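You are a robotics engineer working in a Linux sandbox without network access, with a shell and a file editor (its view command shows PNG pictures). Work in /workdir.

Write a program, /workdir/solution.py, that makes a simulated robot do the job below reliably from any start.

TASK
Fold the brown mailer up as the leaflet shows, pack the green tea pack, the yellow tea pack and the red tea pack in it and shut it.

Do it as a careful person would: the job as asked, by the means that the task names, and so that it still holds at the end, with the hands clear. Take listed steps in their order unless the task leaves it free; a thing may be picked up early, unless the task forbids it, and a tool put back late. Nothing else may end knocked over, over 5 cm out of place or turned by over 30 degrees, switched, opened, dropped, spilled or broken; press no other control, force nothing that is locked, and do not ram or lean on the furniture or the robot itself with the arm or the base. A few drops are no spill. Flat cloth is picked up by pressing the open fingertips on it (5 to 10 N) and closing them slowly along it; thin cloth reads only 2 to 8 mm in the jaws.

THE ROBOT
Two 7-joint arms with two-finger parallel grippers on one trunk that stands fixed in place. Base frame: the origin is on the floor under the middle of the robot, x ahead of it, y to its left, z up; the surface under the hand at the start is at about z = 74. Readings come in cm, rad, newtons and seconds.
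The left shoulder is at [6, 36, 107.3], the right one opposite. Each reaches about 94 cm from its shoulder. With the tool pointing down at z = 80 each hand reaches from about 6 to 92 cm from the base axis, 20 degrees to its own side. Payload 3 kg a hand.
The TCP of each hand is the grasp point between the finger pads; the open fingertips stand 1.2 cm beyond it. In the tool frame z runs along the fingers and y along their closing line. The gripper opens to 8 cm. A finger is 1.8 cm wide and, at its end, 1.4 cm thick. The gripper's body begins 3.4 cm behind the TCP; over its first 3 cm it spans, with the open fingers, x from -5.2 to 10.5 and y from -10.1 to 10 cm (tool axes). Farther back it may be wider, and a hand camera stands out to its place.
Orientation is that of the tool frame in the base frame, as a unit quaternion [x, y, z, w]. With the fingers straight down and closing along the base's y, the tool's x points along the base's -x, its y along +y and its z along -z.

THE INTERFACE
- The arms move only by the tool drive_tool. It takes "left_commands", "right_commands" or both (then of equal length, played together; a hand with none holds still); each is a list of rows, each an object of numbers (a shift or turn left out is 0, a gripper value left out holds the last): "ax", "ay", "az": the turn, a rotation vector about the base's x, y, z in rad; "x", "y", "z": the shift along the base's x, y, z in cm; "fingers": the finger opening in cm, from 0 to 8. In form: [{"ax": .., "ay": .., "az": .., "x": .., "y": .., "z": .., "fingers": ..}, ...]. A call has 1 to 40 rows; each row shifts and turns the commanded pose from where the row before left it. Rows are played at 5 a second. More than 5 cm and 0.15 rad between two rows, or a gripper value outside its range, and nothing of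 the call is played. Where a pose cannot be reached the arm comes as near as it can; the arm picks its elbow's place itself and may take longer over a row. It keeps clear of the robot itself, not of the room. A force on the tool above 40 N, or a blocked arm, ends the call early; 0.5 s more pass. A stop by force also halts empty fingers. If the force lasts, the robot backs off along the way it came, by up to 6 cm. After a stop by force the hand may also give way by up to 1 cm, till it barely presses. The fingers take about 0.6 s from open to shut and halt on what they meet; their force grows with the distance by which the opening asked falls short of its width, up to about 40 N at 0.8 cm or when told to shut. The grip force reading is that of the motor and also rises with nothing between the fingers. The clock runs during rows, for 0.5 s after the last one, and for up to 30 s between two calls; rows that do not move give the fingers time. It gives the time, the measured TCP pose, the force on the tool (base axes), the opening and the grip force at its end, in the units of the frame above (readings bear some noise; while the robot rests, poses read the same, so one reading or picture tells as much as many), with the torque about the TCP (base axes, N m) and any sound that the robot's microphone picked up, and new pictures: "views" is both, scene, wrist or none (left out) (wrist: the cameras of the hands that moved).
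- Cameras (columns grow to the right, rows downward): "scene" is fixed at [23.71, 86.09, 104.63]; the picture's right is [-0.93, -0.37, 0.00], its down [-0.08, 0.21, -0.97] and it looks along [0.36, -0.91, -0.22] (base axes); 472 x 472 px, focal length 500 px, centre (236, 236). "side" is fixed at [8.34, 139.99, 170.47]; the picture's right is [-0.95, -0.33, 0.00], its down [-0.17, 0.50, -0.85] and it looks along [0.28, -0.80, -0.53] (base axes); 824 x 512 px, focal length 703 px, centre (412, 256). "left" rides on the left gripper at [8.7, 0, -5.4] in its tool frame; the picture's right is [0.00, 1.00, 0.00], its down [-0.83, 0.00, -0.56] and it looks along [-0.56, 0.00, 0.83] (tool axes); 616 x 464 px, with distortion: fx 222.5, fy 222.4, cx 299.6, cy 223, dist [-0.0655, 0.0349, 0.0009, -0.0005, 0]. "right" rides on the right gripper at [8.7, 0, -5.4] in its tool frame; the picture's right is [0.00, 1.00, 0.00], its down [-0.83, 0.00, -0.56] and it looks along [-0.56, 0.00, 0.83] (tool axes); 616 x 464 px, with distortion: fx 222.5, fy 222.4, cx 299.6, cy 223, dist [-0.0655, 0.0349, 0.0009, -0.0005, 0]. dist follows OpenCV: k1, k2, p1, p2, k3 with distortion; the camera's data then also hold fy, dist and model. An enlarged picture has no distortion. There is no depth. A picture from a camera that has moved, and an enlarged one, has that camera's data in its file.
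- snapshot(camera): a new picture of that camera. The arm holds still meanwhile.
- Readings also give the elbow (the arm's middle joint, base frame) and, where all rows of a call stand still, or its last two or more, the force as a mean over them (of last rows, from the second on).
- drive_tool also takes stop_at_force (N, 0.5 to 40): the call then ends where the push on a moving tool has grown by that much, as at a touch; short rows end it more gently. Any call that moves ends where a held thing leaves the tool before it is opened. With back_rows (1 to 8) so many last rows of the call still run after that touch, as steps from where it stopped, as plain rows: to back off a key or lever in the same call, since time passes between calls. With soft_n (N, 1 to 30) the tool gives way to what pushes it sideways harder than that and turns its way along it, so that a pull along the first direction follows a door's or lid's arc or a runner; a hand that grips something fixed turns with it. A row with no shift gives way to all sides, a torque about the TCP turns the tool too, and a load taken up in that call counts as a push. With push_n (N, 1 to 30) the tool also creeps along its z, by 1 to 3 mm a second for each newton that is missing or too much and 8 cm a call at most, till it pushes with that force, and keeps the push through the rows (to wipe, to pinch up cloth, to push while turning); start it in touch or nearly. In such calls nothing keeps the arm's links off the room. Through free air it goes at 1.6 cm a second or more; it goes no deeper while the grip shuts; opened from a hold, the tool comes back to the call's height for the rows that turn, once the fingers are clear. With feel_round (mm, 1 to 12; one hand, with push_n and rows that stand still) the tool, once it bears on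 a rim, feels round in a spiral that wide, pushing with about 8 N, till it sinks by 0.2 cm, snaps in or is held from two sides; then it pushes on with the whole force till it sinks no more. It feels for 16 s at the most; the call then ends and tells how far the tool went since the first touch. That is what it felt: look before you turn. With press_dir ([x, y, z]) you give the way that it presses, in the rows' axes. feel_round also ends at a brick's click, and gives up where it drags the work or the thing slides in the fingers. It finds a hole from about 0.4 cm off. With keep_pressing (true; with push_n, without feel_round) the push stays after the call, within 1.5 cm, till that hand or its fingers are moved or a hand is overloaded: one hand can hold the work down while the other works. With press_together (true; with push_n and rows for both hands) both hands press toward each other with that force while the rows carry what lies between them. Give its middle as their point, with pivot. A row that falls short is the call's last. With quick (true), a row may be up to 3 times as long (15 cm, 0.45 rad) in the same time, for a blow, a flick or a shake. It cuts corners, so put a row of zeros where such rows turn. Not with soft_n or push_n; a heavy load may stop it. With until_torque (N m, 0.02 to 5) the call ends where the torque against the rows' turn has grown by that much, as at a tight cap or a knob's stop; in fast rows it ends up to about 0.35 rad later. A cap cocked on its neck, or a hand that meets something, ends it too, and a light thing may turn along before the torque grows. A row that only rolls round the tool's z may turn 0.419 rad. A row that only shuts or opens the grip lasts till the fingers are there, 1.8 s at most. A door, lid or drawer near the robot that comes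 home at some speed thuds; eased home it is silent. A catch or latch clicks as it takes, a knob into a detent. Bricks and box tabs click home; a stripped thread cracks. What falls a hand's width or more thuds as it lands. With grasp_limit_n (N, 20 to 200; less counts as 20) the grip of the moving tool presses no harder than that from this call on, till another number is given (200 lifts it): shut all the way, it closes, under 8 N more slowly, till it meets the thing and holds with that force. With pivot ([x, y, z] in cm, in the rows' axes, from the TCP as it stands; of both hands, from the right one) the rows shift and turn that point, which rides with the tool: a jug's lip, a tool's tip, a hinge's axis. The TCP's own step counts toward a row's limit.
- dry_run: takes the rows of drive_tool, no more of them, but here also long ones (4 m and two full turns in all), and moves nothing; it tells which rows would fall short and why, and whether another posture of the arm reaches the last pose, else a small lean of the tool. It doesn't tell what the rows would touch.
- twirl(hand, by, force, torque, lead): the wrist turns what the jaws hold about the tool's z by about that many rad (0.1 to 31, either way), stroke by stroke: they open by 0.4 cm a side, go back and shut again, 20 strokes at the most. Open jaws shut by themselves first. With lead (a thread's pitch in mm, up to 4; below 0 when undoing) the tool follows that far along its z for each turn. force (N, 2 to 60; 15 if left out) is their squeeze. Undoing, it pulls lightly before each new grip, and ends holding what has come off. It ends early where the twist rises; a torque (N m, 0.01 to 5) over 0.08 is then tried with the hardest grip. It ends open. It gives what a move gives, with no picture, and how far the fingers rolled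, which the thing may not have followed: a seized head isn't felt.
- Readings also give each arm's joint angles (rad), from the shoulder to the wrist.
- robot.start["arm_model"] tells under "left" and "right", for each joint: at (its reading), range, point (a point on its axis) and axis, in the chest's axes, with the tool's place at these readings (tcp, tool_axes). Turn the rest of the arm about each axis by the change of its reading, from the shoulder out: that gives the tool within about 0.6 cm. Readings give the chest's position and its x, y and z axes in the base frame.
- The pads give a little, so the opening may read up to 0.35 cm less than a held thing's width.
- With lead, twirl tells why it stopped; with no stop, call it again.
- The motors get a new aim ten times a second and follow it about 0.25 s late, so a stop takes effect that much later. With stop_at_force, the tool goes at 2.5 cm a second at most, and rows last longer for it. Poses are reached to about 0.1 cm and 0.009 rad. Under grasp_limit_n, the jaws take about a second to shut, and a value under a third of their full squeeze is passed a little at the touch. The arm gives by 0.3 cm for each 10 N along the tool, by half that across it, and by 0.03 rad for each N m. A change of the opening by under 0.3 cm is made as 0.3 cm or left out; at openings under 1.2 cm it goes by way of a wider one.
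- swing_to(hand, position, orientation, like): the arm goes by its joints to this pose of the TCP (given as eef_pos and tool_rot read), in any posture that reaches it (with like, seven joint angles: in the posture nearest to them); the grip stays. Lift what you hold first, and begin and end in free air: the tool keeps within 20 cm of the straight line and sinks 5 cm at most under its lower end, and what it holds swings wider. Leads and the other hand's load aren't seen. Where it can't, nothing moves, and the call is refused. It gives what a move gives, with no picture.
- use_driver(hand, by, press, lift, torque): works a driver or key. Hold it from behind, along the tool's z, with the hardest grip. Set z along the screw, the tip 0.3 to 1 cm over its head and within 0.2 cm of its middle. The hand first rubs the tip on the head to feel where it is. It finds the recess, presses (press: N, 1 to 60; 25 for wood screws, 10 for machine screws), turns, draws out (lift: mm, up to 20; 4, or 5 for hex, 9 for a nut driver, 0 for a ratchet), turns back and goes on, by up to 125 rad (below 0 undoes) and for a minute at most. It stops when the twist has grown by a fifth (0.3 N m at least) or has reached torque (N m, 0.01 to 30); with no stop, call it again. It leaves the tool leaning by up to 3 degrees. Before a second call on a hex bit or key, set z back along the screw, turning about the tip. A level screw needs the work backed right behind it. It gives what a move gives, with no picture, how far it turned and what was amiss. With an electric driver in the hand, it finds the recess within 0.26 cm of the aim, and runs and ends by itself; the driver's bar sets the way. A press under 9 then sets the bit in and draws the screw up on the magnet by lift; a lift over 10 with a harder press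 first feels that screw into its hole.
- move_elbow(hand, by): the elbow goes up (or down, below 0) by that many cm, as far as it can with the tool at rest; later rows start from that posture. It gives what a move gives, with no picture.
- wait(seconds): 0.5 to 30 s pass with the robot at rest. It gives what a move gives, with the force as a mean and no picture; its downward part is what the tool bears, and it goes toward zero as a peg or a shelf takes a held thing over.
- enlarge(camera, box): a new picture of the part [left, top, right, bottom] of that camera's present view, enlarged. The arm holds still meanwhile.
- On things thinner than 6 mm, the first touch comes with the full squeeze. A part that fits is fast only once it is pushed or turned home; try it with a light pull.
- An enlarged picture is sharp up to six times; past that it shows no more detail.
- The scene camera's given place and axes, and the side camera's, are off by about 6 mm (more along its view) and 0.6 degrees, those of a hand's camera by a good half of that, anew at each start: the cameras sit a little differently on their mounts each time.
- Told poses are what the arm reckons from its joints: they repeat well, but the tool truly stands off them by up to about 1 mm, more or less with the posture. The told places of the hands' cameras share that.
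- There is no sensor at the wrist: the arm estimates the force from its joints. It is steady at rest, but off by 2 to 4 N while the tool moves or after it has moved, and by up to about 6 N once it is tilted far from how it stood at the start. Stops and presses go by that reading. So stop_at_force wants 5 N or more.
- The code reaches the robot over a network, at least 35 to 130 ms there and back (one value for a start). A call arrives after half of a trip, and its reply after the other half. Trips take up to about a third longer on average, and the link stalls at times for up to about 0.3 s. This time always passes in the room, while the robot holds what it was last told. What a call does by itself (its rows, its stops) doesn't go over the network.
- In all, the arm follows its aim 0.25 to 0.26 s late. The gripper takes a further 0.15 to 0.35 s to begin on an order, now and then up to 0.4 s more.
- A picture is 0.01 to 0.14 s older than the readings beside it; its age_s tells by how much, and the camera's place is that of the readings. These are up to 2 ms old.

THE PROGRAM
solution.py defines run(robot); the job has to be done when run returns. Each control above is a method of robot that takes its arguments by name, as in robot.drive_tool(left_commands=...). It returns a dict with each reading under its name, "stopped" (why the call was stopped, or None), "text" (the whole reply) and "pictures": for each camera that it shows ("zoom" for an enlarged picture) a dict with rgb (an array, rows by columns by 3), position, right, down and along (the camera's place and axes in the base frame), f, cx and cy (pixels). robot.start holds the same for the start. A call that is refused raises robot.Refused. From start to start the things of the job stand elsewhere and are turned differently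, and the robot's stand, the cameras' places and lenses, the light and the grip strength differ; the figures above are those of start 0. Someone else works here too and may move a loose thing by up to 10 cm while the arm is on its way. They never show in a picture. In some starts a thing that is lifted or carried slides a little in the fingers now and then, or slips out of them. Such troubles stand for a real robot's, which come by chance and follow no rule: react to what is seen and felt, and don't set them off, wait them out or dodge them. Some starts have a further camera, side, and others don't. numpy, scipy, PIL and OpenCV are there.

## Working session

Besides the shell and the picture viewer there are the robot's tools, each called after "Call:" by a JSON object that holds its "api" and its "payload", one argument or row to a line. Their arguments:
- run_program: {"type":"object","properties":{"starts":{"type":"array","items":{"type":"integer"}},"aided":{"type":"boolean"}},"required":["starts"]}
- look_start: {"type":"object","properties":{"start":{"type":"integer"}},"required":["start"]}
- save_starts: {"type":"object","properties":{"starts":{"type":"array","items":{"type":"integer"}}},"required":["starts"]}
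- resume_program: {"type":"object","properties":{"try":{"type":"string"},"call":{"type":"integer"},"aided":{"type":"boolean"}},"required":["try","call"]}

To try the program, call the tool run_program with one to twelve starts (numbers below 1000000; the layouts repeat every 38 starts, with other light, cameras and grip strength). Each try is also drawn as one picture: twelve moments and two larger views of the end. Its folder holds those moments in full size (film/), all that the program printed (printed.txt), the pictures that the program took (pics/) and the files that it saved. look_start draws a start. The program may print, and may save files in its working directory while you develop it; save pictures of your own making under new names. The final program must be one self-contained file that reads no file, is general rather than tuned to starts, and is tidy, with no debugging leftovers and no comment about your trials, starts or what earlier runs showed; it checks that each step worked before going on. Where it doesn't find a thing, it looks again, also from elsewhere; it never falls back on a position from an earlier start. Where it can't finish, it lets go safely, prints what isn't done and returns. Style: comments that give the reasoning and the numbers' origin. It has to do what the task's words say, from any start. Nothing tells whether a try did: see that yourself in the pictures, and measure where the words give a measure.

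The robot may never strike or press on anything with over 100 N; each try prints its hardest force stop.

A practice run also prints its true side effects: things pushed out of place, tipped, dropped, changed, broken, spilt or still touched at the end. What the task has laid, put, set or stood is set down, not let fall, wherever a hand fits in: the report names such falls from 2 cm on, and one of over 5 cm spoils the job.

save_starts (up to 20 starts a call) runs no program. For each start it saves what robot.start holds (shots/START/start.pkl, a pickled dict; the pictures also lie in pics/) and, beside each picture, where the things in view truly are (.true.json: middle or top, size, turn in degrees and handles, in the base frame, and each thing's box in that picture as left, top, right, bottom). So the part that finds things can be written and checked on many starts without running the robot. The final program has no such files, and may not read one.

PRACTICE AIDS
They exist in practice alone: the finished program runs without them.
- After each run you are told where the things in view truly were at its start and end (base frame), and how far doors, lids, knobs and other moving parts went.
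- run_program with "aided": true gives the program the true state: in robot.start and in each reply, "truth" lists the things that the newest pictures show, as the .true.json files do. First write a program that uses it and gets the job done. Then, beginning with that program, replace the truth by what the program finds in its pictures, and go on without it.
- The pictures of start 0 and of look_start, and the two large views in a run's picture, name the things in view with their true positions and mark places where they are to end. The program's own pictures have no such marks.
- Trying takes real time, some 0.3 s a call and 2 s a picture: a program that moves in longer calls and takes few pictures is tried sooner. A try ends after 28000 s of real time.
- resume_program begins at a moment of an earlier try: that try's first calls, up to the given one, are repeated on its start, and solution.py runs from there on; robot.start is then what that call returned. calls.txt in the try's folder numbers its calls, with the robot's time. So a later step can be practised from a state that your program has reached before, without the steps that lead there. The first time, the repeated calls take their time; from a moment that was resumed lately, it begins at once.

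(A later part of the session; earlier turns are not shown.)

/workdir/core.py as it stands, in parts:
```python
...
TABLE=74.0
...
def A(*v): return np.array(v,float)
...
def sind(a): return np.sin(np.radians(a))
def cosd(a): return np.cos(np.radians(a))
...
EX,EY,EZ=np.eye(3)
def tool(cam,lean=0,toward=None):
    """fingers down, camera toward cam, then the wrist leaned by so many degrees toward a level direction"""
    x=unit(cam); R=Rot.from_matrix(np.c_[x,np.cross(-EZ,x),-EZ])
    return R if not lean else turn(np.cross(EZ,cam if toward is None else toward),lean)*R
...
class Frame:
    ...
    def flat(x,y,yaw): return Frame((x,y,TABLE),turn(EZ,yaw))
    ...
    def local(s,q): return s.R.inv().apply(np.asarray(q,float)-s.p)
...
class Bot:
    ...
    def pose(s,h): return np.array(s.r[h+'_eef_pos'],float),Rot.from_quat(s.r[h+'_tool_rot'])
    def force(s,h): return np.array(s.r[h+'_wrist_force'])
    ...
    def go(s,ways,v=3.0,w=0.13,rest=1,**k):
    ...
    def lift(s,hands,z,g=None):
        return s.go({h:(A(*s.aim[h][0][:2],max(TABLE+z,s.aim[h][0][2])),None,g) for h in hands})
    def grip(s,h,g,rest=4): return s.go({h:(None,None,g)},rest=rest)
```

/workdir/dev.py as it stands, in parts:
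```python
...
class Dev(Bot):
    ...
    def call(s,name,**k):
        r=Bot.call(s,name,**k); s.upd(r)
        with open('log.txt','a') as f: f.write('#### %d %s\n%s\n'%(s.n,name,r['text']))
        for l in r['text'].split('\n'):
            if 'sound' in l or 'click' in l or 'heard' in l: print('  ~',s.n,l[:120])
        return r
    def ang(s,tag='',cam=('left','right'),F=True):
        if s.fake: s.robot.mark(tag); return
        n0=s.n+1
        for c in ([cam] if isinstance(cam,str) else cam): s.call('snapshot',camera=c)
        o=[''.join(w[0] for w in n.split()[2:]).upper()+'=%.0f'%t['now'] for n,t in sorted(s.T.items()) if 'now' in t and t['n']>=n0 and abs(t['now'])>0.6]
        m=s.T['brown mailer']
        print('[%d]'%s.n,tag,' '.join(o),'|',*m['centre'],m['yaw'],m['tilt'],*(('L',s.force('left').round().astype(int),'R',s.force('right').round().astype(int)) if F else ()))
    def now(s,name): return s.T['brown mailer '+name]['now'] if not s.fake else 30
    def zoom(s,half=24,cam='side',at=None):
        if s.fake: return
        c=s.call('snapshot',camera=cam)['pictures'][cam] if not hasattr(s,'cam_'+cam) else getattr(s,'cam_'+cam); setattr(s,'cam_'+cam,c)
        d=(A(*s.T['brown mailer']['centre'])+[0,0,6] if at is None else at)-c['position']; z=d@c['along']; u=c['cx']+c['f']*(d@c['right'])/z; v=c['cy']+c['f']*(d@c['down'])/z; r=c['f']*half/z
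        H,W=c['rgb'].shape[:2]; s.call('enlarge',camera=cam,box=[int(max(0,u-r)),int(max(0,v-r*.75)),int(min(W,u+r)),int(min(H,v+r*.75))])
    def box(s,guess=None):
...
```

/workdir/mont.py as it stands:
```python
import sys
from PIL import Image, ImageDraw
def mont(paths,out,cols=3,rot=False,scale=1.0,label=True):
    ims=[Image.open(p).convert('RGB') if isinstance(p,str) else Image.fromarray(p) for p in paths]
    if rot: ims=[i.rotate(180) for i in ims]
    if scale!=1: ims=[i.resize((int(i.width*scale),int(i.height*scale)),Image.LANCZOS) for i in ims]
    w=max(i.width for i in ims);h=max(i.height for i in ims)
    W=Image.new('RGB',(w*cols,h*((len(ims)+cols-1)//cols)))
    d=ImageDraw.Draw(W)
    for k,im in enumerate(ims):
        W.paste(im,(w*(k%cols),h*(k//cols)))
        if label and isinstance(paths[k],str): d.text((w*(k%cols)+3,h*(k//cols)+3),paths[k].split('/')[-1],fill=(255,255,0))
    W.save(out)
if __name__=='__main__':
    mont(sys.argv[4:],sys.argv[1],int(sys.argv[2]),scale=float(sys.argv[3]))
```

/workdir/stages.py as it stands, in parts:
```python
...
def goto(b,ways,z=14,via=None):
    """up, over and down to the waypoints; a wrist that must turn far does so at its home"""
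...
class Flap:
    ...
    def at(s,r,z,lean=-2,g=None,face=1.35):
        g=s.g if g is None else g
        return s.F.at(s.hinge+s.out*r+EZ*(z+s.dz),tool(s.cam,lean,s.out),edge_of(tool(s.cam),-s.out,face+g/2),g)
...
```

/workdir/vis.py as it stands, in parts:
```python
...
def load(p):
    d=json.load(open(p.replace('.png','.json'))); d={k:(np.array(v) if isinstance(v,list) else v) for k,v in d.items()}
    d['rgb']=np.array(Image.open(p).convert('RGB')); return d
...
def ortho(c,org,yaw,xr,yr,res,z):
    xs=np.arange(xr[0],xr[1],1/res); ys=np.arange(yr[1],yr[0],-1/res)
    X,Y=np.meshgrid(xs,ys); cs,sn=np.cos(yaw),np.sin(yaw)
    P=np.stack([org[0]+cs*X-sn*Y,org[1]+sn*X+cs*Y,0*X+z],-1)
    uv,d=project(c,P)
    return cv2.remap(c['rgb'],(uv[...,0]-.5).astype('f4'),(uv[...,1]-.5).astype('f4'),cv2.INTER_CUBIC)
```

```bash
cd /workdir && cat runs/037_start26/printed.txt; cat runs/037_start26/calls.txt | tail -45; ls runs/037_start26/pics | tail -30; cat pm.py
```

```text
[7] held FW=92 LBE=91 LFE=90 RBE=90 RFE=90 | 56.6 0.2 74.2 -104.0 1 L [0 4 3] R [-3  1 -1]
[15] lifted BW=91 FW=92 LBE=91 LFE=90 RFE=90 RIW=11 ROW=9 RWT=11 | 56.7 0.4 74.2 -104.0 1 L [2 8 3] R [-2 -6  1]
[17] up FW=92 LBE=91 LFE=90 RBE=90 RFE=90 RIW=12 ROW=60 RWT=44 | 56.7 0.3 74.2 -104.0 1 L [2 4 2] R [ 0 -2  2]
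[19] level FW=92 LBE=91 LFE=90 RBE=90 RFE=90 RIW=20 ROW=80 RWT=81 | 56.7 0.3 74.2 -104.0 1 L [3 3 1] R [-3 -3  9]
[21] down BW=90 FW=92 LBE=91 LFE=90 RBE=89 RFE=89 RIW=92 ROW=87 RWT=59 | 56.7 0.3 74.2 -104.0 1 L [1 3 3] R [0 1 3]
[23] 3.5 BW=90 FW=92 LBE=91 LFE=90 RBE=90 RFE=90 RIW=101 ROW=89 RWT=60 | 56.6 0.2 74.2 -104.0 1 L [0 1 4] R [1 2 2]
[25] 1.3 BW=90 FW=92 LBE=91 LFE=90 RBE=90 RFE=90 RIW=111 ROW=90 RWT=64 | 56.6 0.2 74.3 -104.0 1 L [0 2 4] R [0 1 1]
[27] pressed BW=90 FW=92 LBE=91 LFE=90 RBE=90 RFE=90 RIW=104 ROW=90 RWT=70 | 56.6 0.2 74.2 -104.0 0 L [1 0 1] R [-5  1 14]
[29] shut BW=90 FW=92 LBE=91 LFE=90 RBE=90 RFE=90 RIW=111 ROW=90 RWT=69 | 56.7 0.3 74.2 -104.0 0 L [3 2 0] R [-1 -1 11]
0.91
[31] open BW=90 FW=92 LBE=91 LFE=90 RBE=90 RFE=90 RIW=95 ROW=89 RWT=66 | 56.7 0.3 74.2 -104.0 1 L [1 3 4] R [1 1 2]
[34] off FW=92 LBE=91 LFE=90 RBE=89 RFE=89 RIW=64 ROW=51 RWT=42 | 56.6 0.3 74.2 -104.0 1 L [2 3 4] R [0 0 0]
111 183.9 s wait
112 186.1 s drive_tool
113 188.0 s drive_tool
114 188.1 s snapshot
115 189.8 s drive_tool
116 192.0 s drive_tool
117 196.3 s drive_tool
118 196.4 s snapshot
119 196.4 s snapshot
120 196.5 s snapshot
121 198.5 s drive_tool
122 200.4 s drive_tool
123 201.8 s drive_tool
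124 203.1 s drive_tool
125 203.2 s snapshot
126 203.2 s snapshot
127 204.2 s drive_tool
128 205.7 s drive_tool
129 207.3 s drive_tool
130 209.0 s drive_tool
131 210.2 s drive_tool
132 212.5 s drive_tool
133 215.3 s drive_tool
134 215.3 s snapshot
135 219.7 s drive_tool
136 219.7 s snapshot
137 223.1 s drive_tool
138 223.1 s snapshot
139 225.8 s drive_tool
140 225.9 s snapshot
141 227.8 s drive_tool
142 227.9 s snapshot
143 229.8 s drive_tool
144 229.9 s snapshot
145 231.7 s drive_tool
146 231.7 s snapshot
147 233.4 s drive_tool
148 233.5 s snapshot
149 236.3 s drive_tool
150 236.3 s snapshot
151 237.9 s drive_tool
152 237.9 s snapshot
153 238.0 s snapshot
154 238.0 s snapshot
155 238.1 s enlarge
155_left.json
155_left.png
156_right.json
156_right.png
165_right.json
165_right.png
168_right.json
168_right.png
170_right.json
170_right.png
172_right.json
172_right.png
174_right.json
174_right.png
176_right.json
176_right.png
179_right.json
179_right.png
181_right.json
181_right.png
183_right.json
183_right.png
185_left.json
185_left.png
186_right.json
186_right.png
187_side.json
187_side.png
188_zoom.json
188_zoom.png
"""montage of the last N pictures (matching a pattern) of the newest run -> m1.png"""
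import sys,glob
from mont import mont
run=sorted(glob.glob('runs/*'))[-1]; a=sys.argv
P=sorted(p for p in glob.glob(run+'/pics/*.png') if any(k in p.split('/')[-1] for k in a[2].split(',')) and '000_' not in p)[-int(a[1]):]
mont(P,'m1.png',min(len(P),int(a[4]) if len(a)>4 else 3),scale=float(a[3]) if len(a)>3 else 0.8)
```

```bash
cd /workdir && cat > e.py <<'EOF'
def run(robot):
    b=Dev(robot); F=Frame.flat(56.6,0.2,-104); s=1; h='right'
    p,R=b.aim[h]; print(F.local(p).round(2))
    def jaws(g,z): return (A(p[0],p[1],TABLE+z+1.2),R,g)
    b.grip(h,3.5); b.grip(h,1.0); b.ang('1.0',h); print(b.r[h+'_opening'],b.r[h+'_finger_force'])
    for z in(1.5,1.2,0.9,0.7):
        b.go({h:jaws(None,z)},v=0.15,rest=2); b.ang('pressed %.1f'%z,h); print(b.r[h+'_opening'],b.r[h+'_finger_force'],b.pose(h)[0][2]-75.2)
    b.zoom(8,'scene',F((9,0,3))); b.zoom(8,'side',F((9,0,3)))
    b.grip(h,4); b.ang('open',h); b.lift([h],14); b.ang('off')
EOF
./mk
```

```text
(no output)
```

Call:
{"api": "resume_program", "payload": {
  "try": "runs/037_start26",
  "call": 140,
  "aided": true
}}

```text
start 26: the program ran to its end; ended at 241 s after 20 calls; force stops 0; side effects: parcel front is still touched; parcel left back ear is still touched; picture: runs/038_start26/film.png
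truly, at the start (base frame, cm): brown mailer middle [59.0, -10.0, 74.1], turned -91.0 degrees; green tea pack middle [79.3, 19.6, 75.5], turned -99.0 degrees; brown mailer inside top [59.4, -10.0, 74.3], turned -91.0 degrees; yellow tea pack middle [70.9, -37.1, 75.5], turned 90.0 degrees; red tea pack middle [87.6, -27.3, 75.5], turned 176.0 degrees; brown mailer left inner wall middle [59.3, 9.1, 74.1], turned to 0.0 degrees (shut 90.0, open 0.0); brown mailer left wall top middle [59.2, 5.9, 74.1], turned to 0.0 degrees (shut 90.0, open 0.0); brown mailer left front ear middle [50.5, 2.2, 74.1], turned to -0.0 degrees (shut 90.0, open 0.0); brown mailer left outer wall middle [59.2, 2.7, 74.1], turned to -0.0 degrees (shut 90.0, open 0.0); brown mailer left back ear middle [67.8, 2.0, 74.1], turned to 0.0 degrees (shut 90.0, open 0.0); brown mailer front wall middle [50.3, -9.9, 74.1], turned to -0.0 degrees (shut 90.0, open 0.0); brown mailer right front ear middle [50.2, -22.0, 74.1], turned to -0.0 degrees (shut 90.0, open 0.0); brown mailer right inner wall middle [58.8, -29.2, 74.1], turned to 0.0 degrees (shut 90.0, open 0.0); brown mailer right wall top middle [58.8, -26.0, 74.1], turned to 0.0 degrees (shut 90.0, open 0.0); brown mailer back wall middle [67.8, -10.1, 74.1], turned to -0.0 degrees (shut 90.0, open 0.0); brown mailer left lid wing middle [76.7, 0.6, 74.1], turned to 0.0 degrees (shut 90.0, open 0.0)
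truly, at the end (base frame, cm): brown mailer middle [56.6, 0.3, 74.2], turned -104.0 degrees; green tea pack middle [79.3, 19.6, 75.5], turned -99.0 degrees; brown mailer inside top [57.0, 0.2, 74.4], turned -104.0 degrees; yellow tea pack middle [70.9, -37.1, 75.5], turned 90.0 degrees; red tea pack middle [87.6, -27.3, 75.5], turned 176.0 degrees; brown mailer left front ear middle [55.9, 10.2, 77.0], turned to 90.2 degrees (shut 90.0, open 0.0); brown mailer right lid wing middle [59.9, -11.7, 85.8], turned to 0.3 degrees (shut 90.0, open 0.0); brown mailer right inner wall middle [54.1, -10.2, 80.6], turned to 63.5 degrees (shut 90.0, open 0.0); brown mailer left outer wall middle [59.8, 12.6, 74.3], turned to 0.3 degrees (shut 90.0, open 0.0); brown mailer front wall middle [51.1, 1.7, 77.2], turned to 92.2 degrees (shut 90.0, open 0.0); brown mailer left back ear middle [62.2, 8.6, 77.0], turned to 90.6 degrees (shut 90.0, open 0.0); brown mailer right wall top middle [53.4, -12.8, 79.1], turned to 41.9 degrees (shut 90.0, open 0.0); brown mailer left wall top middle [60.6, 15.8, 74.3], turned to 0.0 degrees (shut 90.0, open 0.0); brown mailer right front ear middle [51.2, -8.2, 77.0], turned to 89.3 degrees (shut 90.0, open 0.0); brown mailer right outer wall middle [53.8, -11.0, 76.5], turned to 51.4 degrees (shut 90.0, open 0.0); brown mailer right back ear middle [57.5, -9.8, 77.0], turned to 89.5 degrees (shut 90.0, open 0.0)
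truly, parts that move: brown mailer left inner wall turns from 90 (shut) to 0 (open) degrees: 0 at the start, 0 to 0 on the way, 0 at the end; brown mailer left wall top turns from 90 (shut) to 0 (open) degrees: 0 at the start, 0 to 0 on the way, 0 at the end; brown mailer left front ear turns from 90 (shut) to 0 (open) degrees: -0 at the start, -0 to 90.2 on the way, 90.2 at the end; brown mailer left outer wall turns from 90 (shut) to 0 (open) degrees: -0 at the start, -0 to 0.3 on the way, 0.3 at the end; brown mailer left back ear turns from 90 (shut) to 0 (open) degrees: 0 at the start, 0 to 91.3 on the way, 90.6 at the end; brown mailer front wall turns from 90 (shut) to 0 (open) degrees: -0 at the start, -0 to 92.3 on the way, 92.2 at the end; brown mailer right front ear turns from 90 (shut) to 0 (open) degrees: -0 at the start, -0 to 89.6 on the way, 89.3 at the end; brown mailer right inner wall turns from 90 (shut) to 0 (open) degrees: 0 at the start, 0 to 112.9 on the way, 63.5 at the end
[ 9.44 -0.77  3.15]
[3] 1.0 BW=90 FW=92 LBE=91 LFE=90 RBE=90 RFE=90 RIW=113 ROW=90 RWT=66 | 56.6 0.2 74.2 -104.0 1 L [0 3 4] R [1 1 1]
1.01 1.4
[5] pressed 1.5 BW=90 FW=92 LBE=91 LFE=90 RBE=90 RFE=90 RIW=110 ROW=90 RWT=68 | 56.6 0.2 74.2 -104.0 1 L [1 2 1] R [-2 -1  8]
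1.04 2.1 1.8100000000000023
[7] pressed 1.2 BW=90 FW=92 LBE=91 LFE=90 RBE=90 RFE=90 RIW=109 ROW=90 RWT=69 | 56.7 0.2 74.2 -104.0 0 L [2 1 0] R [-4 -2 14]
1.04 2.3 1.75
[9] pressed 0.9 BW=90 FW=92 LBE=91 LFE=90 RBE=90 RFE=90 RIW=109 ROW=90 RWT=69 | 56.7 0.3 74.2 -104.0 0 L [ 3  2 -2] R [-6 -3 19]
1.04 2.5 1.7099999999999937
[11] pressed 0.7 BW=90 FW=92 LBE=91 LFE=90 RBE=90 RFE=90 RIW=109 ROW=90 RWT=70 | 56.7 0.3 74.2 -104.0 0 L [ 4  2 -2] R [-8 -5 25]
1.07 2.7 1.6899999999999977
[17] open BW=90 FW=92 LBE=91 LFE=90 RBE=90 RFE=90 RIW=93 ROW=89 RWT=66 | 56.6 0.3 74.2 -104.0 1 L [1 3 3] R [1 0 2]
[20] off FW=92 LBE=91 LFE=90 RBE=90 RFE=89 RIW=64 ROW=51 RWT=42 | 56.6 0.3 74.2 -104.0 1 L [1 2 3] R [-1  1 -1]
```

```bash
cd /workdir && ls runs/038_start26/pics | tail -24; python pm.py 2 zoom 0.9 2
```

```text
176_right.json
176_right.png
179_right.json
179_right.png
181_right.json
181_right.png
183_right.json
183_right.png
185_right.json
185_right.png
186_scene.json
186_scene.png
187_zoom.json
187_zoom.png
188_side.json
188_side.png
189_zoom.json
189_zoom.png
191_right.json
191_right.png
193_left.json
193_left.png
194_right.json
194_right.png
```

View /workdir/m1.png

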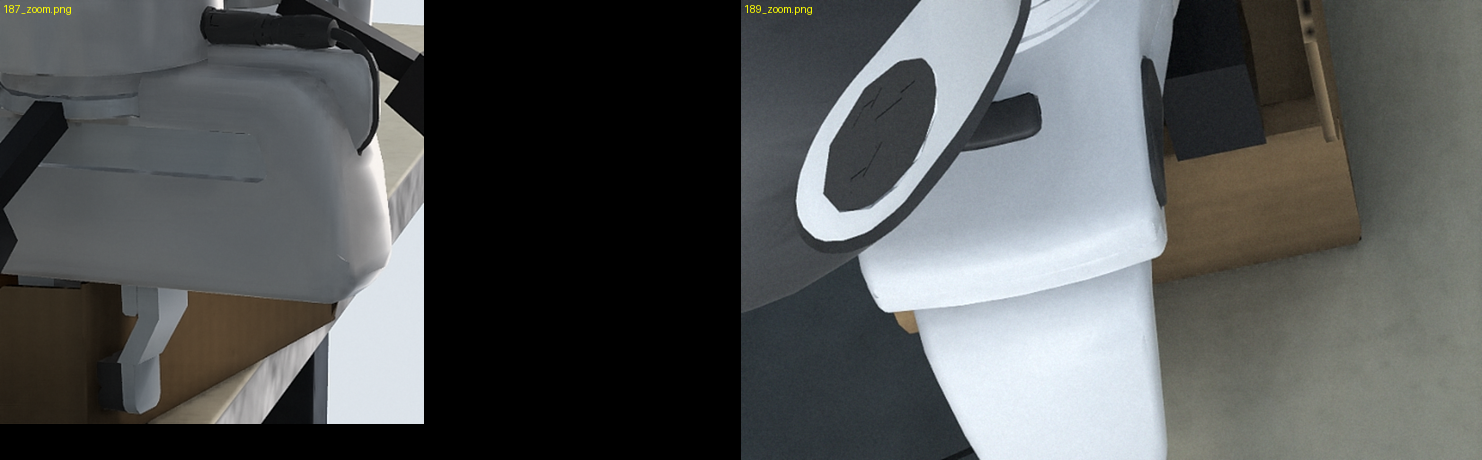

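```bash
cd /workdir && python -c "
from PIL import Image
a=Image.open('runs/038_start26/pics/185_right.png').crop((150,130,460,464)).resize((930,1002),Image.LANCZOS); a.save('m1.png')"; grep -n "inner wall\|wall top\|outer wall" log.txt runs/038_start26/log.txt 2>/dev/null| tail -3; python - <<'EOF'
import json,glob
for f in sorted(glob.glob('/workdir/shots/26/pics/*true.json'))[:1]:
    d=json.load(open(f))
    d=d.get('things',d) if isinstance(d,dict) else d
    for t in d[:9]: print(t)
EOF
```

```text
{'name': 'brown mailer', 'centre': [59.0, -10.0, 74.1], 'size': [19.6, 11.8, 0.3], 'yaw': -91.0, 'tilt': 0, 'foot_top_z': [74.0, 74.3], 'box': [77, 154, 234, 229]}
{'name': 'green tea pack', 'centre': [79.3, 19.6, 75.5], 'size': [4.0, 7.6, 3.0], 'yaw': -99.0, 'tilt': 0, 'foot_top_z': [74.0, 77.0], 'box': [332, 272, 364, 311]}
{'name': 'brown mailer inside', 'top': [59.4, -10.0, 74.3], 'size': [15.2, 9.1], 'yaw': -91.0}
{'name': 'yellow tea pack', 'centre': [70.9, -37.1, 75.5], 'size': [4.0, 7.6, 3.0], 'yaw': 90.0, 'tilt': 0, 'foot_top_z': [74.0, 77.0], 'box': [-20, 238, 63, 284]}
{'name': 'red tea pack', 'centre': [87.6, -27.3, 75.5], 'size': [4.0, 7.6, 3.0], 'yaw': 176.0, 'tilt': 0, 'foot_top_z': [74.0, 77.0], 'box': [101, 304, 152, 328]}
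{'name': 'brown mailer left inner wall', 'centre': [59.3, 9.1, 74.1], 'handles': [[59.3, 11.2, 74.1]], 'moves': 'turns', 'axis': [1.0, -0.01, 0.0], 'pivot': [59.2, 6.3, 74.1], 'now': 0.0, 'shut_open': [90.0, 0.0], 'box': [269, 158, 313, 228]}
{'name': 'brown mailer left wall top', 'centre': [59.2, 5.9, 74.1], 'moves': 'turns', 'axis': [1.0, -0.01, 0.0], 'pivot': [59.2, 5.6, 74.1], 'now': 0.0, 'shut_open': [90.0, 0.0], 'box': [264, 158, 274, 228]}
{'name': 'brown mailer left front ear', 'centre': [50.5, 2.2, 74.1], 'handles': [[50.9, 4.3, 74.1]], 'moves': 'turns', 'axis': [1.0, -0.01, 0.0], 'pivot': [50.3, -0.4, 74.1], 'now': -0.0, 'shut_open': [90.0, 0.0], 'box': [210, 110, 259, 155]}
{'name': 'brown mailer left outer wall', 'centre': [59.2, 2.7, 74.1], 'moves': 'turns', 'axis': [1.0, -0.01, 0.0], 'pivot': [59.2, -0.2, 74.1], 'now': -0.0, 'shut_open': [90.0, 0.0], 'box': [221, 155, 271, 230]}
```

View /workdir/m1.png

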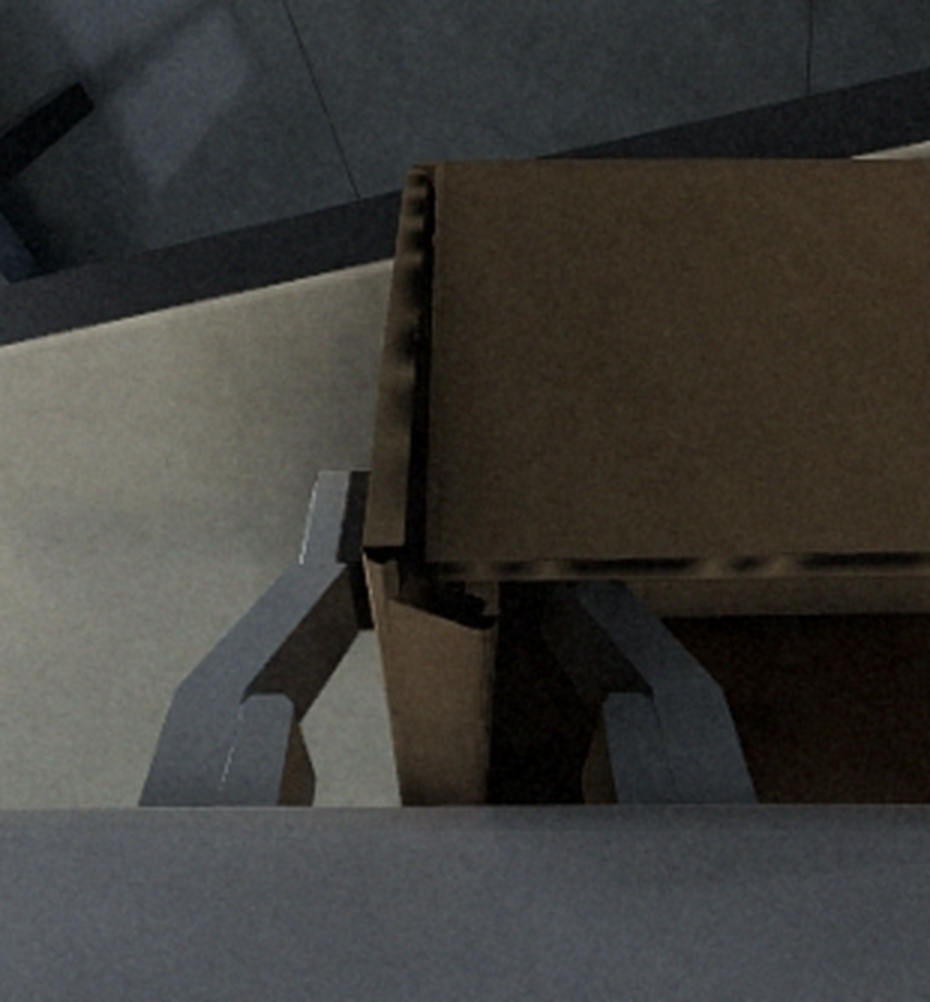

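```bash
cd /workdir && cat > e.py <<'EOF'
def side(b,tag,h='right'):
    b.call('snapshot',camera=h); a,t,c=[b.now(h+' '+n) for n in('outer wall','wall top','inner wall')]
    X=9.83+5.8*cosd(a)+.68*cosd(a+t)+5.85*cosd(a+t+c); Z=.15+5.8*sind(a)+.68*sind(a+t)+5.85*sind(a+t+c)
    print('[%d]'%b.n,tag,a,t,c,'tab %.2f %.2f'%(X,Z),'open',b.r[h+'_opening'],b.r[h+'_finger_force'],'tip %.2f'%(b.pose(h)[0][2]-75.2),b.force(h).round())
def run(robot):
    b=Dev(robot); F=Frame.flat(56.6,0.2,-104); s=1; h='right'
    p,R=b.aim[h]
    def jaws(g,z,dx=0): return (A(p[0],p[1],TABLE+z+1.2)+F.R.apply(EX)*dx,R,g)
    side(b,'start')
    b.go({h:jaws(None,1.2)},v=0.15,rest=2); side(b,'pressed')
    z=1.2
    for g in (4,3,2.2,1.6,1.25,0.9,0):
        b.go({h:[jaws(g,z-0.02),jaws(g,z-0.04),jaws(g,z-0.02),jaws(g,z)]},rest=2); side(b,'g %.2f'%g)
    b.grip(h,4); side(b,'open'); b.lift([h],14); b.ang('off')
EOF
./mk
```

```text
(no output)
```

Call:
{"api": "resume_program", "payload": {
  "try": "runs/037_start26",
  "call": 140,
  "aided": true
}}

```text
start 26: the program ran to its end; ended at 247 s after 22 calls; force stops 0; side effects: parcel front is still touched; parcel left back ear is still touched; picture: runs/039_start26/film.png
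truly, at the start (base frame, cm): brown mailer middle [59.0, -10.0, 74.1], turned -91.0 degrees; green tea pack middle [79.3, 19.6, 75.5], turned -99.0 degrees; brown mailer inside top [59.4, -10.0, 74.3], turned -91.0 degrees; yellow tea pack middle [70.9, -37.1, 75.5], turned 90.0 degrees; red tea pack middle [87.6, -27.3, 75.5], turned 176.0 degrees; brown mailer left inner wall middle [59.3, 9.1, 74.1], turned to 0.0 degrees (shut 90.0, open 0.0); brown mailer left wall top middle [59.2, 5.9, 74.1], turned to 0.0 degrees (shut 90.0, open 0.0); brown mailer left front ear middle [50.5, 2.2, 74.1], turned to -0.0 degrees (shut 90.0, open 0.0); brown mailer left outer wall middle [59.2, 2.7, 74.1], turned to -0.0 degrees (shut 90.0, open 0.0); brown mailer left back ear middle [67.8, 2.0, 74.1], turned to 0.0 degrees (shut 90.0, open 0.0); brown mailer front wall middle [50.3, -9.9, 74.1], turned to -0.0 degrees (shut 90.0, open 0.0); brown mailer right front ear middle [50.2, -22.0, 74.1], turned to -0.0 degrees (shut 90.0, open 0.0); brown mailer right inner wall middle [58.8, -29.2, 74.1], turned to 0.0 degrees (shut 90.0, open 0.0); brown mailer right wall top middle [58.8, -26.0, 74.1], turned to 0.0 degrees (shut 90.0, open 0.0); brown mailer back wall middle [67.8, -10.1, 74.1], turned to -0.0 degrees (shut 90.0, open 0.0); brown mailer left lid wing middle [76.7, 0.6, 74.1], turned to 0.0 degrees (shut 90.0, open 0.0)
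truly, at the end (base frame, cm): brown mailer middle [56.7, 0.2, 74.2], turned -104.0 degrees; green tea pack middle [79.3, 19.6, 75.5], turned -99.0 degrees; brown mailer inside top [57.0, 0.1, 74.4], turned -104.0 degrees; yellow tea pack middle [70.9, -37.1, 75.5], turned 90.0 degrees; red tea pack middle [87.6, -27.3, 75.5], turned 176.0 degrees; brown mailer left front ear middle [55.9, 10.2, 76.9], turned to 90.2 degrees (shut 90.0, open 0.0); brown mailer right inner wall middle [54.1, -10.1, 80.4], turned to 64.1 degrees (shut 90.0, open 0.0); brown mailer left outer wall middle [59.8, 12.6, 74.2], turned to 0.1 degrees (shut 90.0, open 0.0); brown mailer front wall middle [51.0, 1.7, 77.1], turned to 91.6 degrees (shut 90.0, open 0.0); brown mailer right lid wing middle [60.7, -12.0, 85.8], turned to 0.3 degrees (shut 90.0, open 0.0); brown mailer left back ear middle [62.4, 8.6, 77.1], turned to 90.1 degrees (shut 90.0, open 0.0); brown mailer right wall top middle [53.4, -12.8, 79.1], turned to 43.7 degrees (shut 90.0, open 0.0); brown mailer left wall top middle [60.6, 15.7, 74.2], turned to 0.0 degrees (shut 90.0, open 0.0); brown mailer right front ear middle [51.2, -8.2, 76.9], turned to 89.1 degrees (shut 90.0, open 0.0); brown mailer right back ear middle [57.7, -9.9, 77.1], turned to 87.8 degrees (shut 90.0, open 0.0); brown mailer right outer wall middle [53.8, -11.0, 76.5], turned to 51.6 degrees (shut 90.0, open 0.0)
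truly, parts that move: brown mailer left inner wall turns from 90 (shut) to 0 (open) degrees: 0 at the start, 0 to 0 on the way, -0 at the end; brown mailer left wall top turns from 90 (shut) to 0 (open) degrees: 0 at the start, 0 to 0 on the way, 0 at the end; brown mailer left front ear turns from 90 (shut) to 0 (open) degrees: -0 at the start, -0 to 90.2 on the way, 90.2 at the end; brown mailer left outer wall turns from 90 (shut) to 0 (open) degrees: -0 at the start, -0 to 0.1 on the way, 0.1 at the end; brown mailer left back ear turns from 90 (shut) to 0 (open) degrees: 0 at the start, 0 to 91.6 on the way, 90.1 at the end; brown mailer front wall turns from 90 (shut) to 0 (open) degrees: -0 at the start, -0 to 91.6 on the way, 91.6 at the end; brown mailer right front ear turns from 90 (shut) to 0 (open) degrees: -0 at the start, -0 to 89.6 on the way, 89.1 at the end; brown mailer right inner wall turns from 90 (shut) to 0 (open) degrees: 0 at the start, 0 to 110.6 on the way, 64.1 at the end
[1] start 87.2 58.7 91.5 tab 6.40 1.40 open 5.98 0.2 tip 1.97 [0. 1. 3.]
[3] pressed 87.5 75.2 74.5 tab 6.26 1.23 open 5.98 0.8 tip 1.69 [-1.  0. 14.]
[5] g 4.00 88.3 77.2 81.1 tab 7.02 0.75 open 3.98 1.2 tip 1.69 [-1.  3. 13.]
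[7] g 3.00 88.6 78.4 84.8 tab 7.48 0.54 open 2.99 1.1 tip 1.67 [-1.  4. 12.]
[9] g 2.20 88.9 80.2 87.4 tab 7.91 0.39 open 2.21 0.7 tip 1.66 [-2.  5. 12.]
[11] g 1.60 89.0 77.6 91.9 tab 8.10 0.37 open 1.77 10.8 tip 1.67 [ 0.  5. 11.]
  !! 12 stopped in row 3 (right hand): the held thing left the tool; the commanded pose is now the measured one
[13] g 1.25 89.8 69.6 107.4 tab 8.89 0.35 open 1.14 2.6 tip 1.76 [-1.  1.  3.]
[15] g 0.90 89.8 69.5 108.9 tab 9.03 0.34 open 1.04 12.1 tip 1.71 [-6. -1. 16.]
[17] g 0.00 90.0 69.5 110.6 tab 9.20 0.34 open 0.91 32.6 tip 1.69 [-5. -2. 16.]
[19] open 88.4 66.6 93.9 tab 7.27 0.78 open 4.0 0.4 tip 1.81 [-0.  1.  2.]
[22] off FW=92 LBE=90 LFE=90 RBE=88 RFE=89 RIW=64 ROW=52 RWT=44 | 56.7 0.2 74.2 -104.0 1 L [1 3 3] R [-1  0  0]
```

```bash
cd /workdir && cat vis.py | head -60; cat > e.py <<'EOF'
def run(robot):
    b=Dev(robot); F=b.box(); h='left'
    def shot(P,half):
        c=b.call('snapshot',camera=h)['pictures'][h]; d=F(P)-c['position']; z=d@c['along']; u=c['cx']+c['f']*(d@c['right'])/z; v=c['cy']+c['f']*(d@c['down'])/z; r=c['f']*half/z
        b.call('enlarge',camera=h,box=[int(u-r),int(v-r*.75),int(u+r),int(v+r*.75)])
    for P in((-9.15,-3.2,0.3),(-22,-3.2,0.3)):
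        R=tool(-EY,-20); goto(b,{h:F.at(A(*P)+[0,-2.5,10],R,(8.7,0,-5.4),8)}); shot(P,2.5)
    print(F.p,F.yaw)
EOF
./mk
```

```text
import numpy as np, json, cv2
from PIL import Image
def load(p):
    d=json.load(open(p.replace('.png','.json'))); d={k:(np.array(v) if isinstance(v,list) else v) for k,v in d.items()}
    d['rgb']=np.array(Image.open(p).convert('RGB')); return d
def project(c,P):
    P=np.asarray(P,float)-c['position']
    z=P@c['along']; x=P@c['right']/z; y=P@c['down']/z
    if 'dist' in c and c['dist'] is not None:
        k1,k2,p1,p2,k3=c['dist']; r2=x*x+y*y; g=1+k1*r2+k2*r2*r2+k3*r2**3
        x,y=x*g+2*p1*x*y+p2*(r2+2*x*x), y*g+p1*(r2+2*y*y)+2*p2*x*y
    return np.stack([c['f']*x+c['cx'],c.get('fy',c['f'])*y+c['cy']],-1),z
def ortho(c,org,yaw,xr,yr,res,z):
    xs=np.arange(xr[0],xr[1],1/res); ys=np.arange(yr[1],yr[0],-1/res)
    X,Y=np.meshgrid(xs,ys); cs,sn=np.cos(yaw),np.sin(yaw)
    P=np.stack([org[0]+cs*X-sn*Y,org[1]+sn*X+cs*Y,0*X+z],-1)
    uv,d=project(c,P)
    return cv2.remap(c['rgb'],(uv[...,0]-.5).astype('f4'),(uv[...,1]-.5).astype('f4'),cv2.INTER_CUBIC)
```

Call:
{"api": "run_program", "payload": {
  "starts": [26],
  "aided": true
}}

```text
start 26: the program ran to its end; ended at 9 s after 11 calls; force stops 0; side effects: none; picture: runs/040_start26/film.png
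truly, at the start (base frame, cm): brown mailer middle [59.0, -10.0, 74.1], turned -91.0 degrees; green tea pack middle [79.3, 19.6, 75.5], turned -99.0 degrees; brown mailer inside top [59.4, -10.0, 74.3], turned -91.0 degrees; yellow tea pack middle [70.9, -37.1, 75.5], turned 90.0 degrees; red tea pack middle [87.6, -27.3, 75.5], turned 176.0 degrees; brown mailer left inner wall middle [59.3, 9.1, 74.1], turned to 0.0 degrees (shut 90.0, open 0.0); brown mailer left wall top middle [59.2, 5.9, 74.1], turned to 0.0 degrees (shut 90.0, open 0.0); brown mailer left front ear middle [50.5, 2.2, 74.1], turned to -0.0 degrees (shut 90.0, open 0.0); brown mailer left outer wall middle [59.2, 2.7, 74.1], turned to -0.0 degrees (shut 90.0, open 0.0); brown mailer left back ear middle [67.8, 2.0, 74.1], turned to 0.0 degrees (shut 90.0, open 0.0); brown mailer front wall middle [50.3, -9.9, 74.1], turned to -0.0 degrees (shut 90.0, open 0.0); brown mailer right front ear middle [50.2, -22.0, 74.1], turned to -0.0 degrees (shut 90.0, open 0.0); brown mailer right inner wall middle [58.8, -29.2, 74.1], turned to 0.0 degrees (shut 90.0, open 0.0); brown mailer right wall top middle [58.8, -26.0, 74.1], turned to 0.0 degrees (shut 90.0, open 0.0); brown mailer back wall middle [67.8, -10.1, 74.1], turned to -0.0 degrees (shut 90.0, open 0.0); brown mailer left lid wing middle [76.7, 0.6, 74.1], turned to 0.0 degrees (shut 90.0, open 0.0)
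truly, at the end (base frame, cm): brown mailer middle [59.0, -10.0, 74.1], turned -91.0 degrees; green tea pack middle [79.3, 19.6, 75.5], turned -99.0 degrees; brown mailer inside top [59.4, -10.0, 74.3], turned -91.0 degrees; yellow tea pack middle [70.9, -37.1, 75.5], turned 90.0 degrees; red tea pack middle [87.6, -27.3, 75.5], turned 176.0 degrees; brown mailer left inner wall middle [59.3, 9.1, 74.1], turned to 0.0 degrees (shut 90.0, open 0.0); brown mailer left wall top middle [59.2, 5.9, 74.1], turned to 0.0 degrees (shut 90.0, open 0.0); brown mailer left outer wall middle [59.2, 2.7, 74.1], turned to -0.0 degrees (shut 90.0, open 0.0); brown mailer left back ear middle [67.8, 2.0, 74.1], turned to 0.0 degrees (shut 90.0, open 0.0); brown mailer left front ear middle [50.5, 2.2, 74.1], turned to -0.0 degrees (shut 90.0, open 0.0); brown mailer left lid wing middle [76.7, 0.6, 74.1], turned to 0.0 degrees (shut 90.0, open 0.0); brown mailer back wall middle [67.8, -10.1, 74.1], turned to -0.0 degrees (shut 90.0, open 0.0); brown mailer front wall middle [50.3, -9.9, 74.1], turned to -0.0 degrees (shut 90.0, open 0.0); brown mailer lid middle [76.5, -10.3, 74.1], turned to -0.0 degrees (shut 90.0, open 0.0); brown mailer right front ear middle [50.2, -22.0, 74.1], turned to -0.0 degrees (shut 90.0, open 0.0); brown mailer tuck flap middle [84.7, -10.4, 74.1], turned to -0.0 degrees (shut 90.0, open 0.0)
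truly, parts that move: brown mailer left inner wall turns from 90 (shut) to 0 (open) degrees: 0 at the start, 0 to 0 on the way, 0 at the end; brown mailer left wall top turns from 90 (shut) to 0 (open) degrees: 0 at the start, 0 to 0 on the way, 0 at the end; brown mailer left front ear turns from 90 (shut) to 0 (open) degrees: -0 at the start, -0 to -0 on the way, -0 at the end; brown mailer left outer wall turns from 90 (shut) to 0 (open) degrees: -0 at the start, -0 to -0 on the way, -0 at the end; brown mailer left back ear turns from 90 (shut) to 0 (open) degrees: 0 at the start, 0 to 0 on the way, 0 at the end; brown mailer front wall turns from 90 (shut) to 0 (open) degrees: -0 at the start, -0 to -0 on the way, -0 at the end; brown mailer right front ear turns from 90 (shut) to 0 (open) degrees: -0 at the start, -0 to -0 on the way, -0 at the end; brown mailer right inner wall turns from 90 (shut) to 0 (open) degrees: 0 at the start, 0 to 0 on the way, 0 at the end
[ 59. -10.  74.] -91.0
```

```bash
cd /workdir && python - <<'EOF'
import glob,numpy as np,cv2
from vis import *
P=sorted(glob.glob('runs/040_start26/pics/*zoom.png')); out=[]
for p,X in zip(P,(-9.15,-22)):
    c=load(p); xr=(X-1.6,X+1.6); yr=(-6.2,-0.8); res=150
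    o=ortho(c,(59,-10),np.radians(-91),xr,yr,res,74.3); o=np.clip(o*1.6,0,255).astype('u1').copy()
    for x in np.arange(np.ceil(xr[0]*2)/2,xr[1],.5):
        u=int((x-xr[0])*res); cv2.line(o,(u,0),(u,15),(255,255,0)); cv2.putText(o,'%.1f'%x,(u-20,30),0,.45,(255,255,0))
    for y in np.arange(-6,-1,.5):
        v=int((yr[1]-y)*res); cv2.line(o,(0,v),(15,v),(255,255,0)); cv2.putText(o,'%.1f'%y,(18,v+4),0,.45,(255,255,0))
    out.append(o[:800,:480])
Image.fromarray(np.hstack(out)).save('m1.png')
EOF
```

```text
(no output)
```

View /workdir/m1.png

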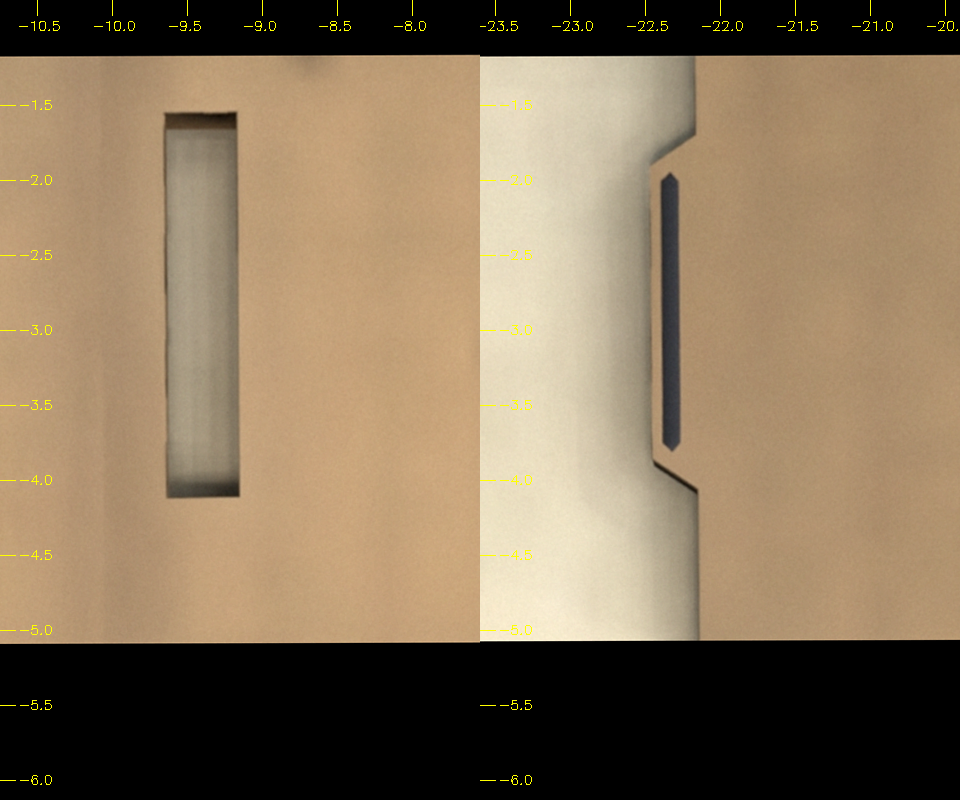

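```bash
cd /workdir && cat >> dev.py <<'EOF'
def side(b,tag,h='right',cam=None):
    b.call('snapshot',camera=cam or h); a,t,c=[b.now(h+' '+n) for n in('outer wall','wall top','inner wall')]
    X=9.83+5.8*cosd(a)+.68*cosd(a+t)+5.76*cosd(a+t+c); Z=.15+5.8*sind(a)+.68*sind(a+t)+5.76*sind(a+t+c)-.16
    print('[%d]'%b.n,tag,a,t,c,'tab %.2f %.2f'%(X,Z),'open',b.r[h+'_opening'],b.r[h+'_finger_force'],'tip %.2f'%(b.pose(h)[0][2]-75.2),b.force(h).round())
def shot(b,h,P,half):
    c=b.call('snapshot',camera=h)['pictures'][h]; d=P-c['position']; z=d@c['along']; u=c['cx']+c['f']*(d@c['right'])/z; v=c['cy']+c['f']*(d@c['down'])/z; r=c['f']*half/z
    b.call('enlarge',camera=h,box=[int(u-r),int(v-r*.75),int(u+r),int(v+r*.75)])
EOF
cat > e.py <<'EOF'
def run(robot):
    b=Dev(robot); F=Frame.flat(56.6,0.2,-104); s=1; h='right'; hh='left'
    p,R=b.aim[h]
    def jaws(g,z,dx=0): return (A(p[0],p[1],TABLE+z+1.2)+F.R.apply(EX)*dx,R,g)
    b.grip(h,3); b.grip(h,0); side(b,'shut')
    b.grip(hh,2); b.lift([hh],12); b.go({hh:F.at((-20,-2,12),tool(-EX,20),(8.7,0,-5.4),8)}); shot(b,hh,F((9,0,1.5)),7)
    side(b,'free')
    b.grip(h,1.25); b.go({h:jaws(None,1.0)},v=0.15,rest=2); side(b,'pressed'); shot(b,hh,F((9,0,1.5)),7)
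    b.go({h:jaws(None,0.6)},v=0.1,rest=2); side(b,'pressed')
    b.go({h:jaws(None,0.6,0.3)},v=0.05,rest=2); side(b,'out'); shot(b,hh,F((9,0,1.5)),7)
    b.go({h:[jaws(0,0.62,0.3),jaws(0,0.6,0.3)]*3},v=0.05,rest=2); side(b,'shut'); shot(b,hh,F((9,0,1.5)),7)
    b.grip(h,4); side(b,'open')
EOF
./mk
```

```text
(no output)
```

Call:
{"api": "resume_program", "payload": {
  "try": "runs/037_start26",
  "call": 140,
  "aided": true
}}

```text
start 26: the program ran to its end; ended at 250 s after 26 calls; force stops 0; side effects: parcel right inner is still touched; parcel right roll is still touched; picture: runs/041_start26/film.png
truly, at the start (base frame, cm): brown mailer middle [59.0, -10.0, 74.1], turned -91.0 degrees; green tea pack middle [79.3, 19.6, 75.5], turned -99.0 degrees; brown mailer inside top [59.4, -10.0, 74.3], turned -91.0 degrees; yellow tea pack middle [70.9, -37.1, 75.5], turned 90.0 degrees; red tea pack middle [87.6, -27.3, 75.5], turned 176.0 degrees; brown mailer left inner wall middle [59.3, 9.1, 74.1], turned to 0.0 degrees (shut 90.0, open 0.0); brown mailer left wall top middle [59.2, 5.9, 74.1], turned to 0.0 degrees (shut 90.0, open 0.0); brown mailer left front ear middle [50.5, 2.2, 74.1], turned to -0.0 degrees (shut 90.0, open 0.0); brown mailer left outer wall middle [59.2, 2.7, 74.1], turned to -0.0 degrees (shut 90.0, open 0.0); brown mailer left back ear middle [67.8, 2.0, 74.1], turned to 0.0 degrees (shut 90.0, open 0.0); brown mailer front wall middle [50.3, -9.9, 74.1], turned to -0.0 degrees (shut 90.0, open 0.0); brown mailer right front ear middle [50.2, -22.0, 74.1], turned to -0.0 degrees (shut 90.0, open 0.0); brown mailer right inner wall middle [58.8, -29.2, 74.1], turned to 0.0 degrees (shut 90.0,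 open 0.0); brown mailer right wall top middle [58.8, -26.0, 74.1], turned to 0.0 degrees (shut 90.0, open 0.0); brown mailer back wall middle [67.8, -10.1, 74.1], turned to -0.0 degrees (shut 90.0, open 0.0); brown mailer left lid wing middle [76.7, 0.6, 74.1], turned to 0.0 degrees (shut 90.0, open 0.0)
truly, at the end (base frame, cm): brown mailer middle [56.9, 0.1, 74.1], turned -105.0 degrees; green tea pack middle [79.3, 19.6, 75.5], turned -99.0 degrees; brown mailer inside top [57.3, 0.0, 74.3], turned -105.0 degrees; yellow tea pack middle [70.9, -37.1, 75.5], turned 90.0 degrees; red tea pack middle [87.6, -27.3, 75.5], turned 176.0 degrees; brown mailer right outer wall middle [54.5, -9.4, 77.1], turned to 88.9 degrees (shut 90.0, open 0.0); brown mailer right inner wall middle [54.8, -7.9, 77.6], turned to 97.5 degrees (shut 90.0, open 0.0); brown mailer right front ear middle [50.9, -8.1, 77.3], turned to 89.5 degrees (shut 90.0, open 0.0); brown mailer right wall top middle [54.5, -9.2, 80.1], turned to 62.8 degrees (shut 90.0, open 0.0); brown mailer right back ear middle [58.2, -10.0, 77.3], turned to 89.5 degrees (shut 90.0, open 0.0); brown mailer left front ear middle [55.7, 10.3, 77.3], turned to 90.0 degrees (shut 90.0, open 0.0); brown mailer left back ear middle [62.9, 8.4, 77.3], turned to 90.1 degrees (shut 90.0, open 0.0); brown mailer left outer wall middle [60.1, 12.5, 74.2], turned to 0.0 degrees (shut 90.0, open 0.0); brown mailer left lid wing middle [67.2, 8.7, 85.7], turned to -1.5 degrees (shut 90.0, open 0.0); brown mailer front wall middle [50.8, 1.7, 77.0], turned to 81.3 degrees (shut 90.0, open 0.0); brown mailer left wall top middle [60.9, 15.6, 74.2], turned to 0.0 degrees (shut 90.0, open 0.0)
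truly, parts that move: brown mailer left inner wall turns from 90 (shut) to 0 (open) degrees: 0 at the start, 0 to 0 on the way, 0 at the end; brown mailer left wall top turns from 90 (shut) to 0 (open) degrees: 0 at the start, 0 to 0 on the way, 0 at the end; brown mailer left front ear turns from 90 (shut) to 0 (open) degrees: -0 at the start, -0 to 90.2 on the way, 90 at the end; brown mailer left outer wall turns from 90 (shut) to 0 (open) degrees: -0 at the start, -0.1 to 0.3 on the way, 0 at the end; brown mailer left back ear turns from 90 (shut) to 0 (open) degrees: 0 at the start, 0 to 91.3 on the way, 90.1 at the end; brown mailer front wall turns from 90 (shut) to 0 (open) degrees: -0 at the start, -0 to 91.5 on the way, 81.3 at the end; brown mailer right front ear turns from 90 (shut) to 0 (open) degrees: -0 at the start, -0 to 89.7 on the way, 89.5 at the end; brown mailer right inner wall turns from 90 (shut) to 0 (open) degrees: 0 at the start, 0 to 115.1 on the way, 97.5 at the end
[3] shut 90.2 65.0 114.8 tab 9.19 0.32 open 0.88 37.2 tip 1.95 [ 0. -2.  2.]
[9] free 90.2 64.8 115.0 tab 9.19 0.32 open 0.88 36.4 tip 1.96 [-0.  0.  1.]
[12] pressed 89.9 64.6 111.9 tab 8.86 0.33 open 1.17 2.8 tip 1.74 [-4. -4. 19.]
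[16] pressed 90.0 69.0 107.0 tab 8.79 0.29 open 1.22 5.0 tip 1.69 [-7. -5. 28.]
[18] out 89.9 69.4 106.7 tab 8.80 0.28 open 1.22 4.8 tip 1.69 [-5.  1. 25.]
[22] shut 89.9 69.8 110.3 tab 9.20 0.27 open 0.88 36.7 tip 1.69 [-2. -0. 23.]
[26] open 88.9 62.8 97.5 tab 7.30 0.73 open 4.0 0.6 tip 1.78 [ 1. -1.  3.]
```

```bash
cd /workdir && python - <<'EOF'
import glob,numpy as np
from PIL import Image
P=sorted(glob.glob('runs/041_start26/pics/*zoom.png'))[-4:]
I=[np.array(Image.open(p).convert('RGB')).astype(float) for p in P]; I=[(255*(i/255)**0.6).astype('u1')[:440,:600] for i in I]
print([i.shape for i in I]); Image.fromarray(np.vstack([np.hstack(I[:2]),np.hstack(I[2:])])).save('m1.png')
EOF
```

```text
[(440, 600, 3), (440, 600, 3), (440, 600, 3), (440, 600, 3)]
```

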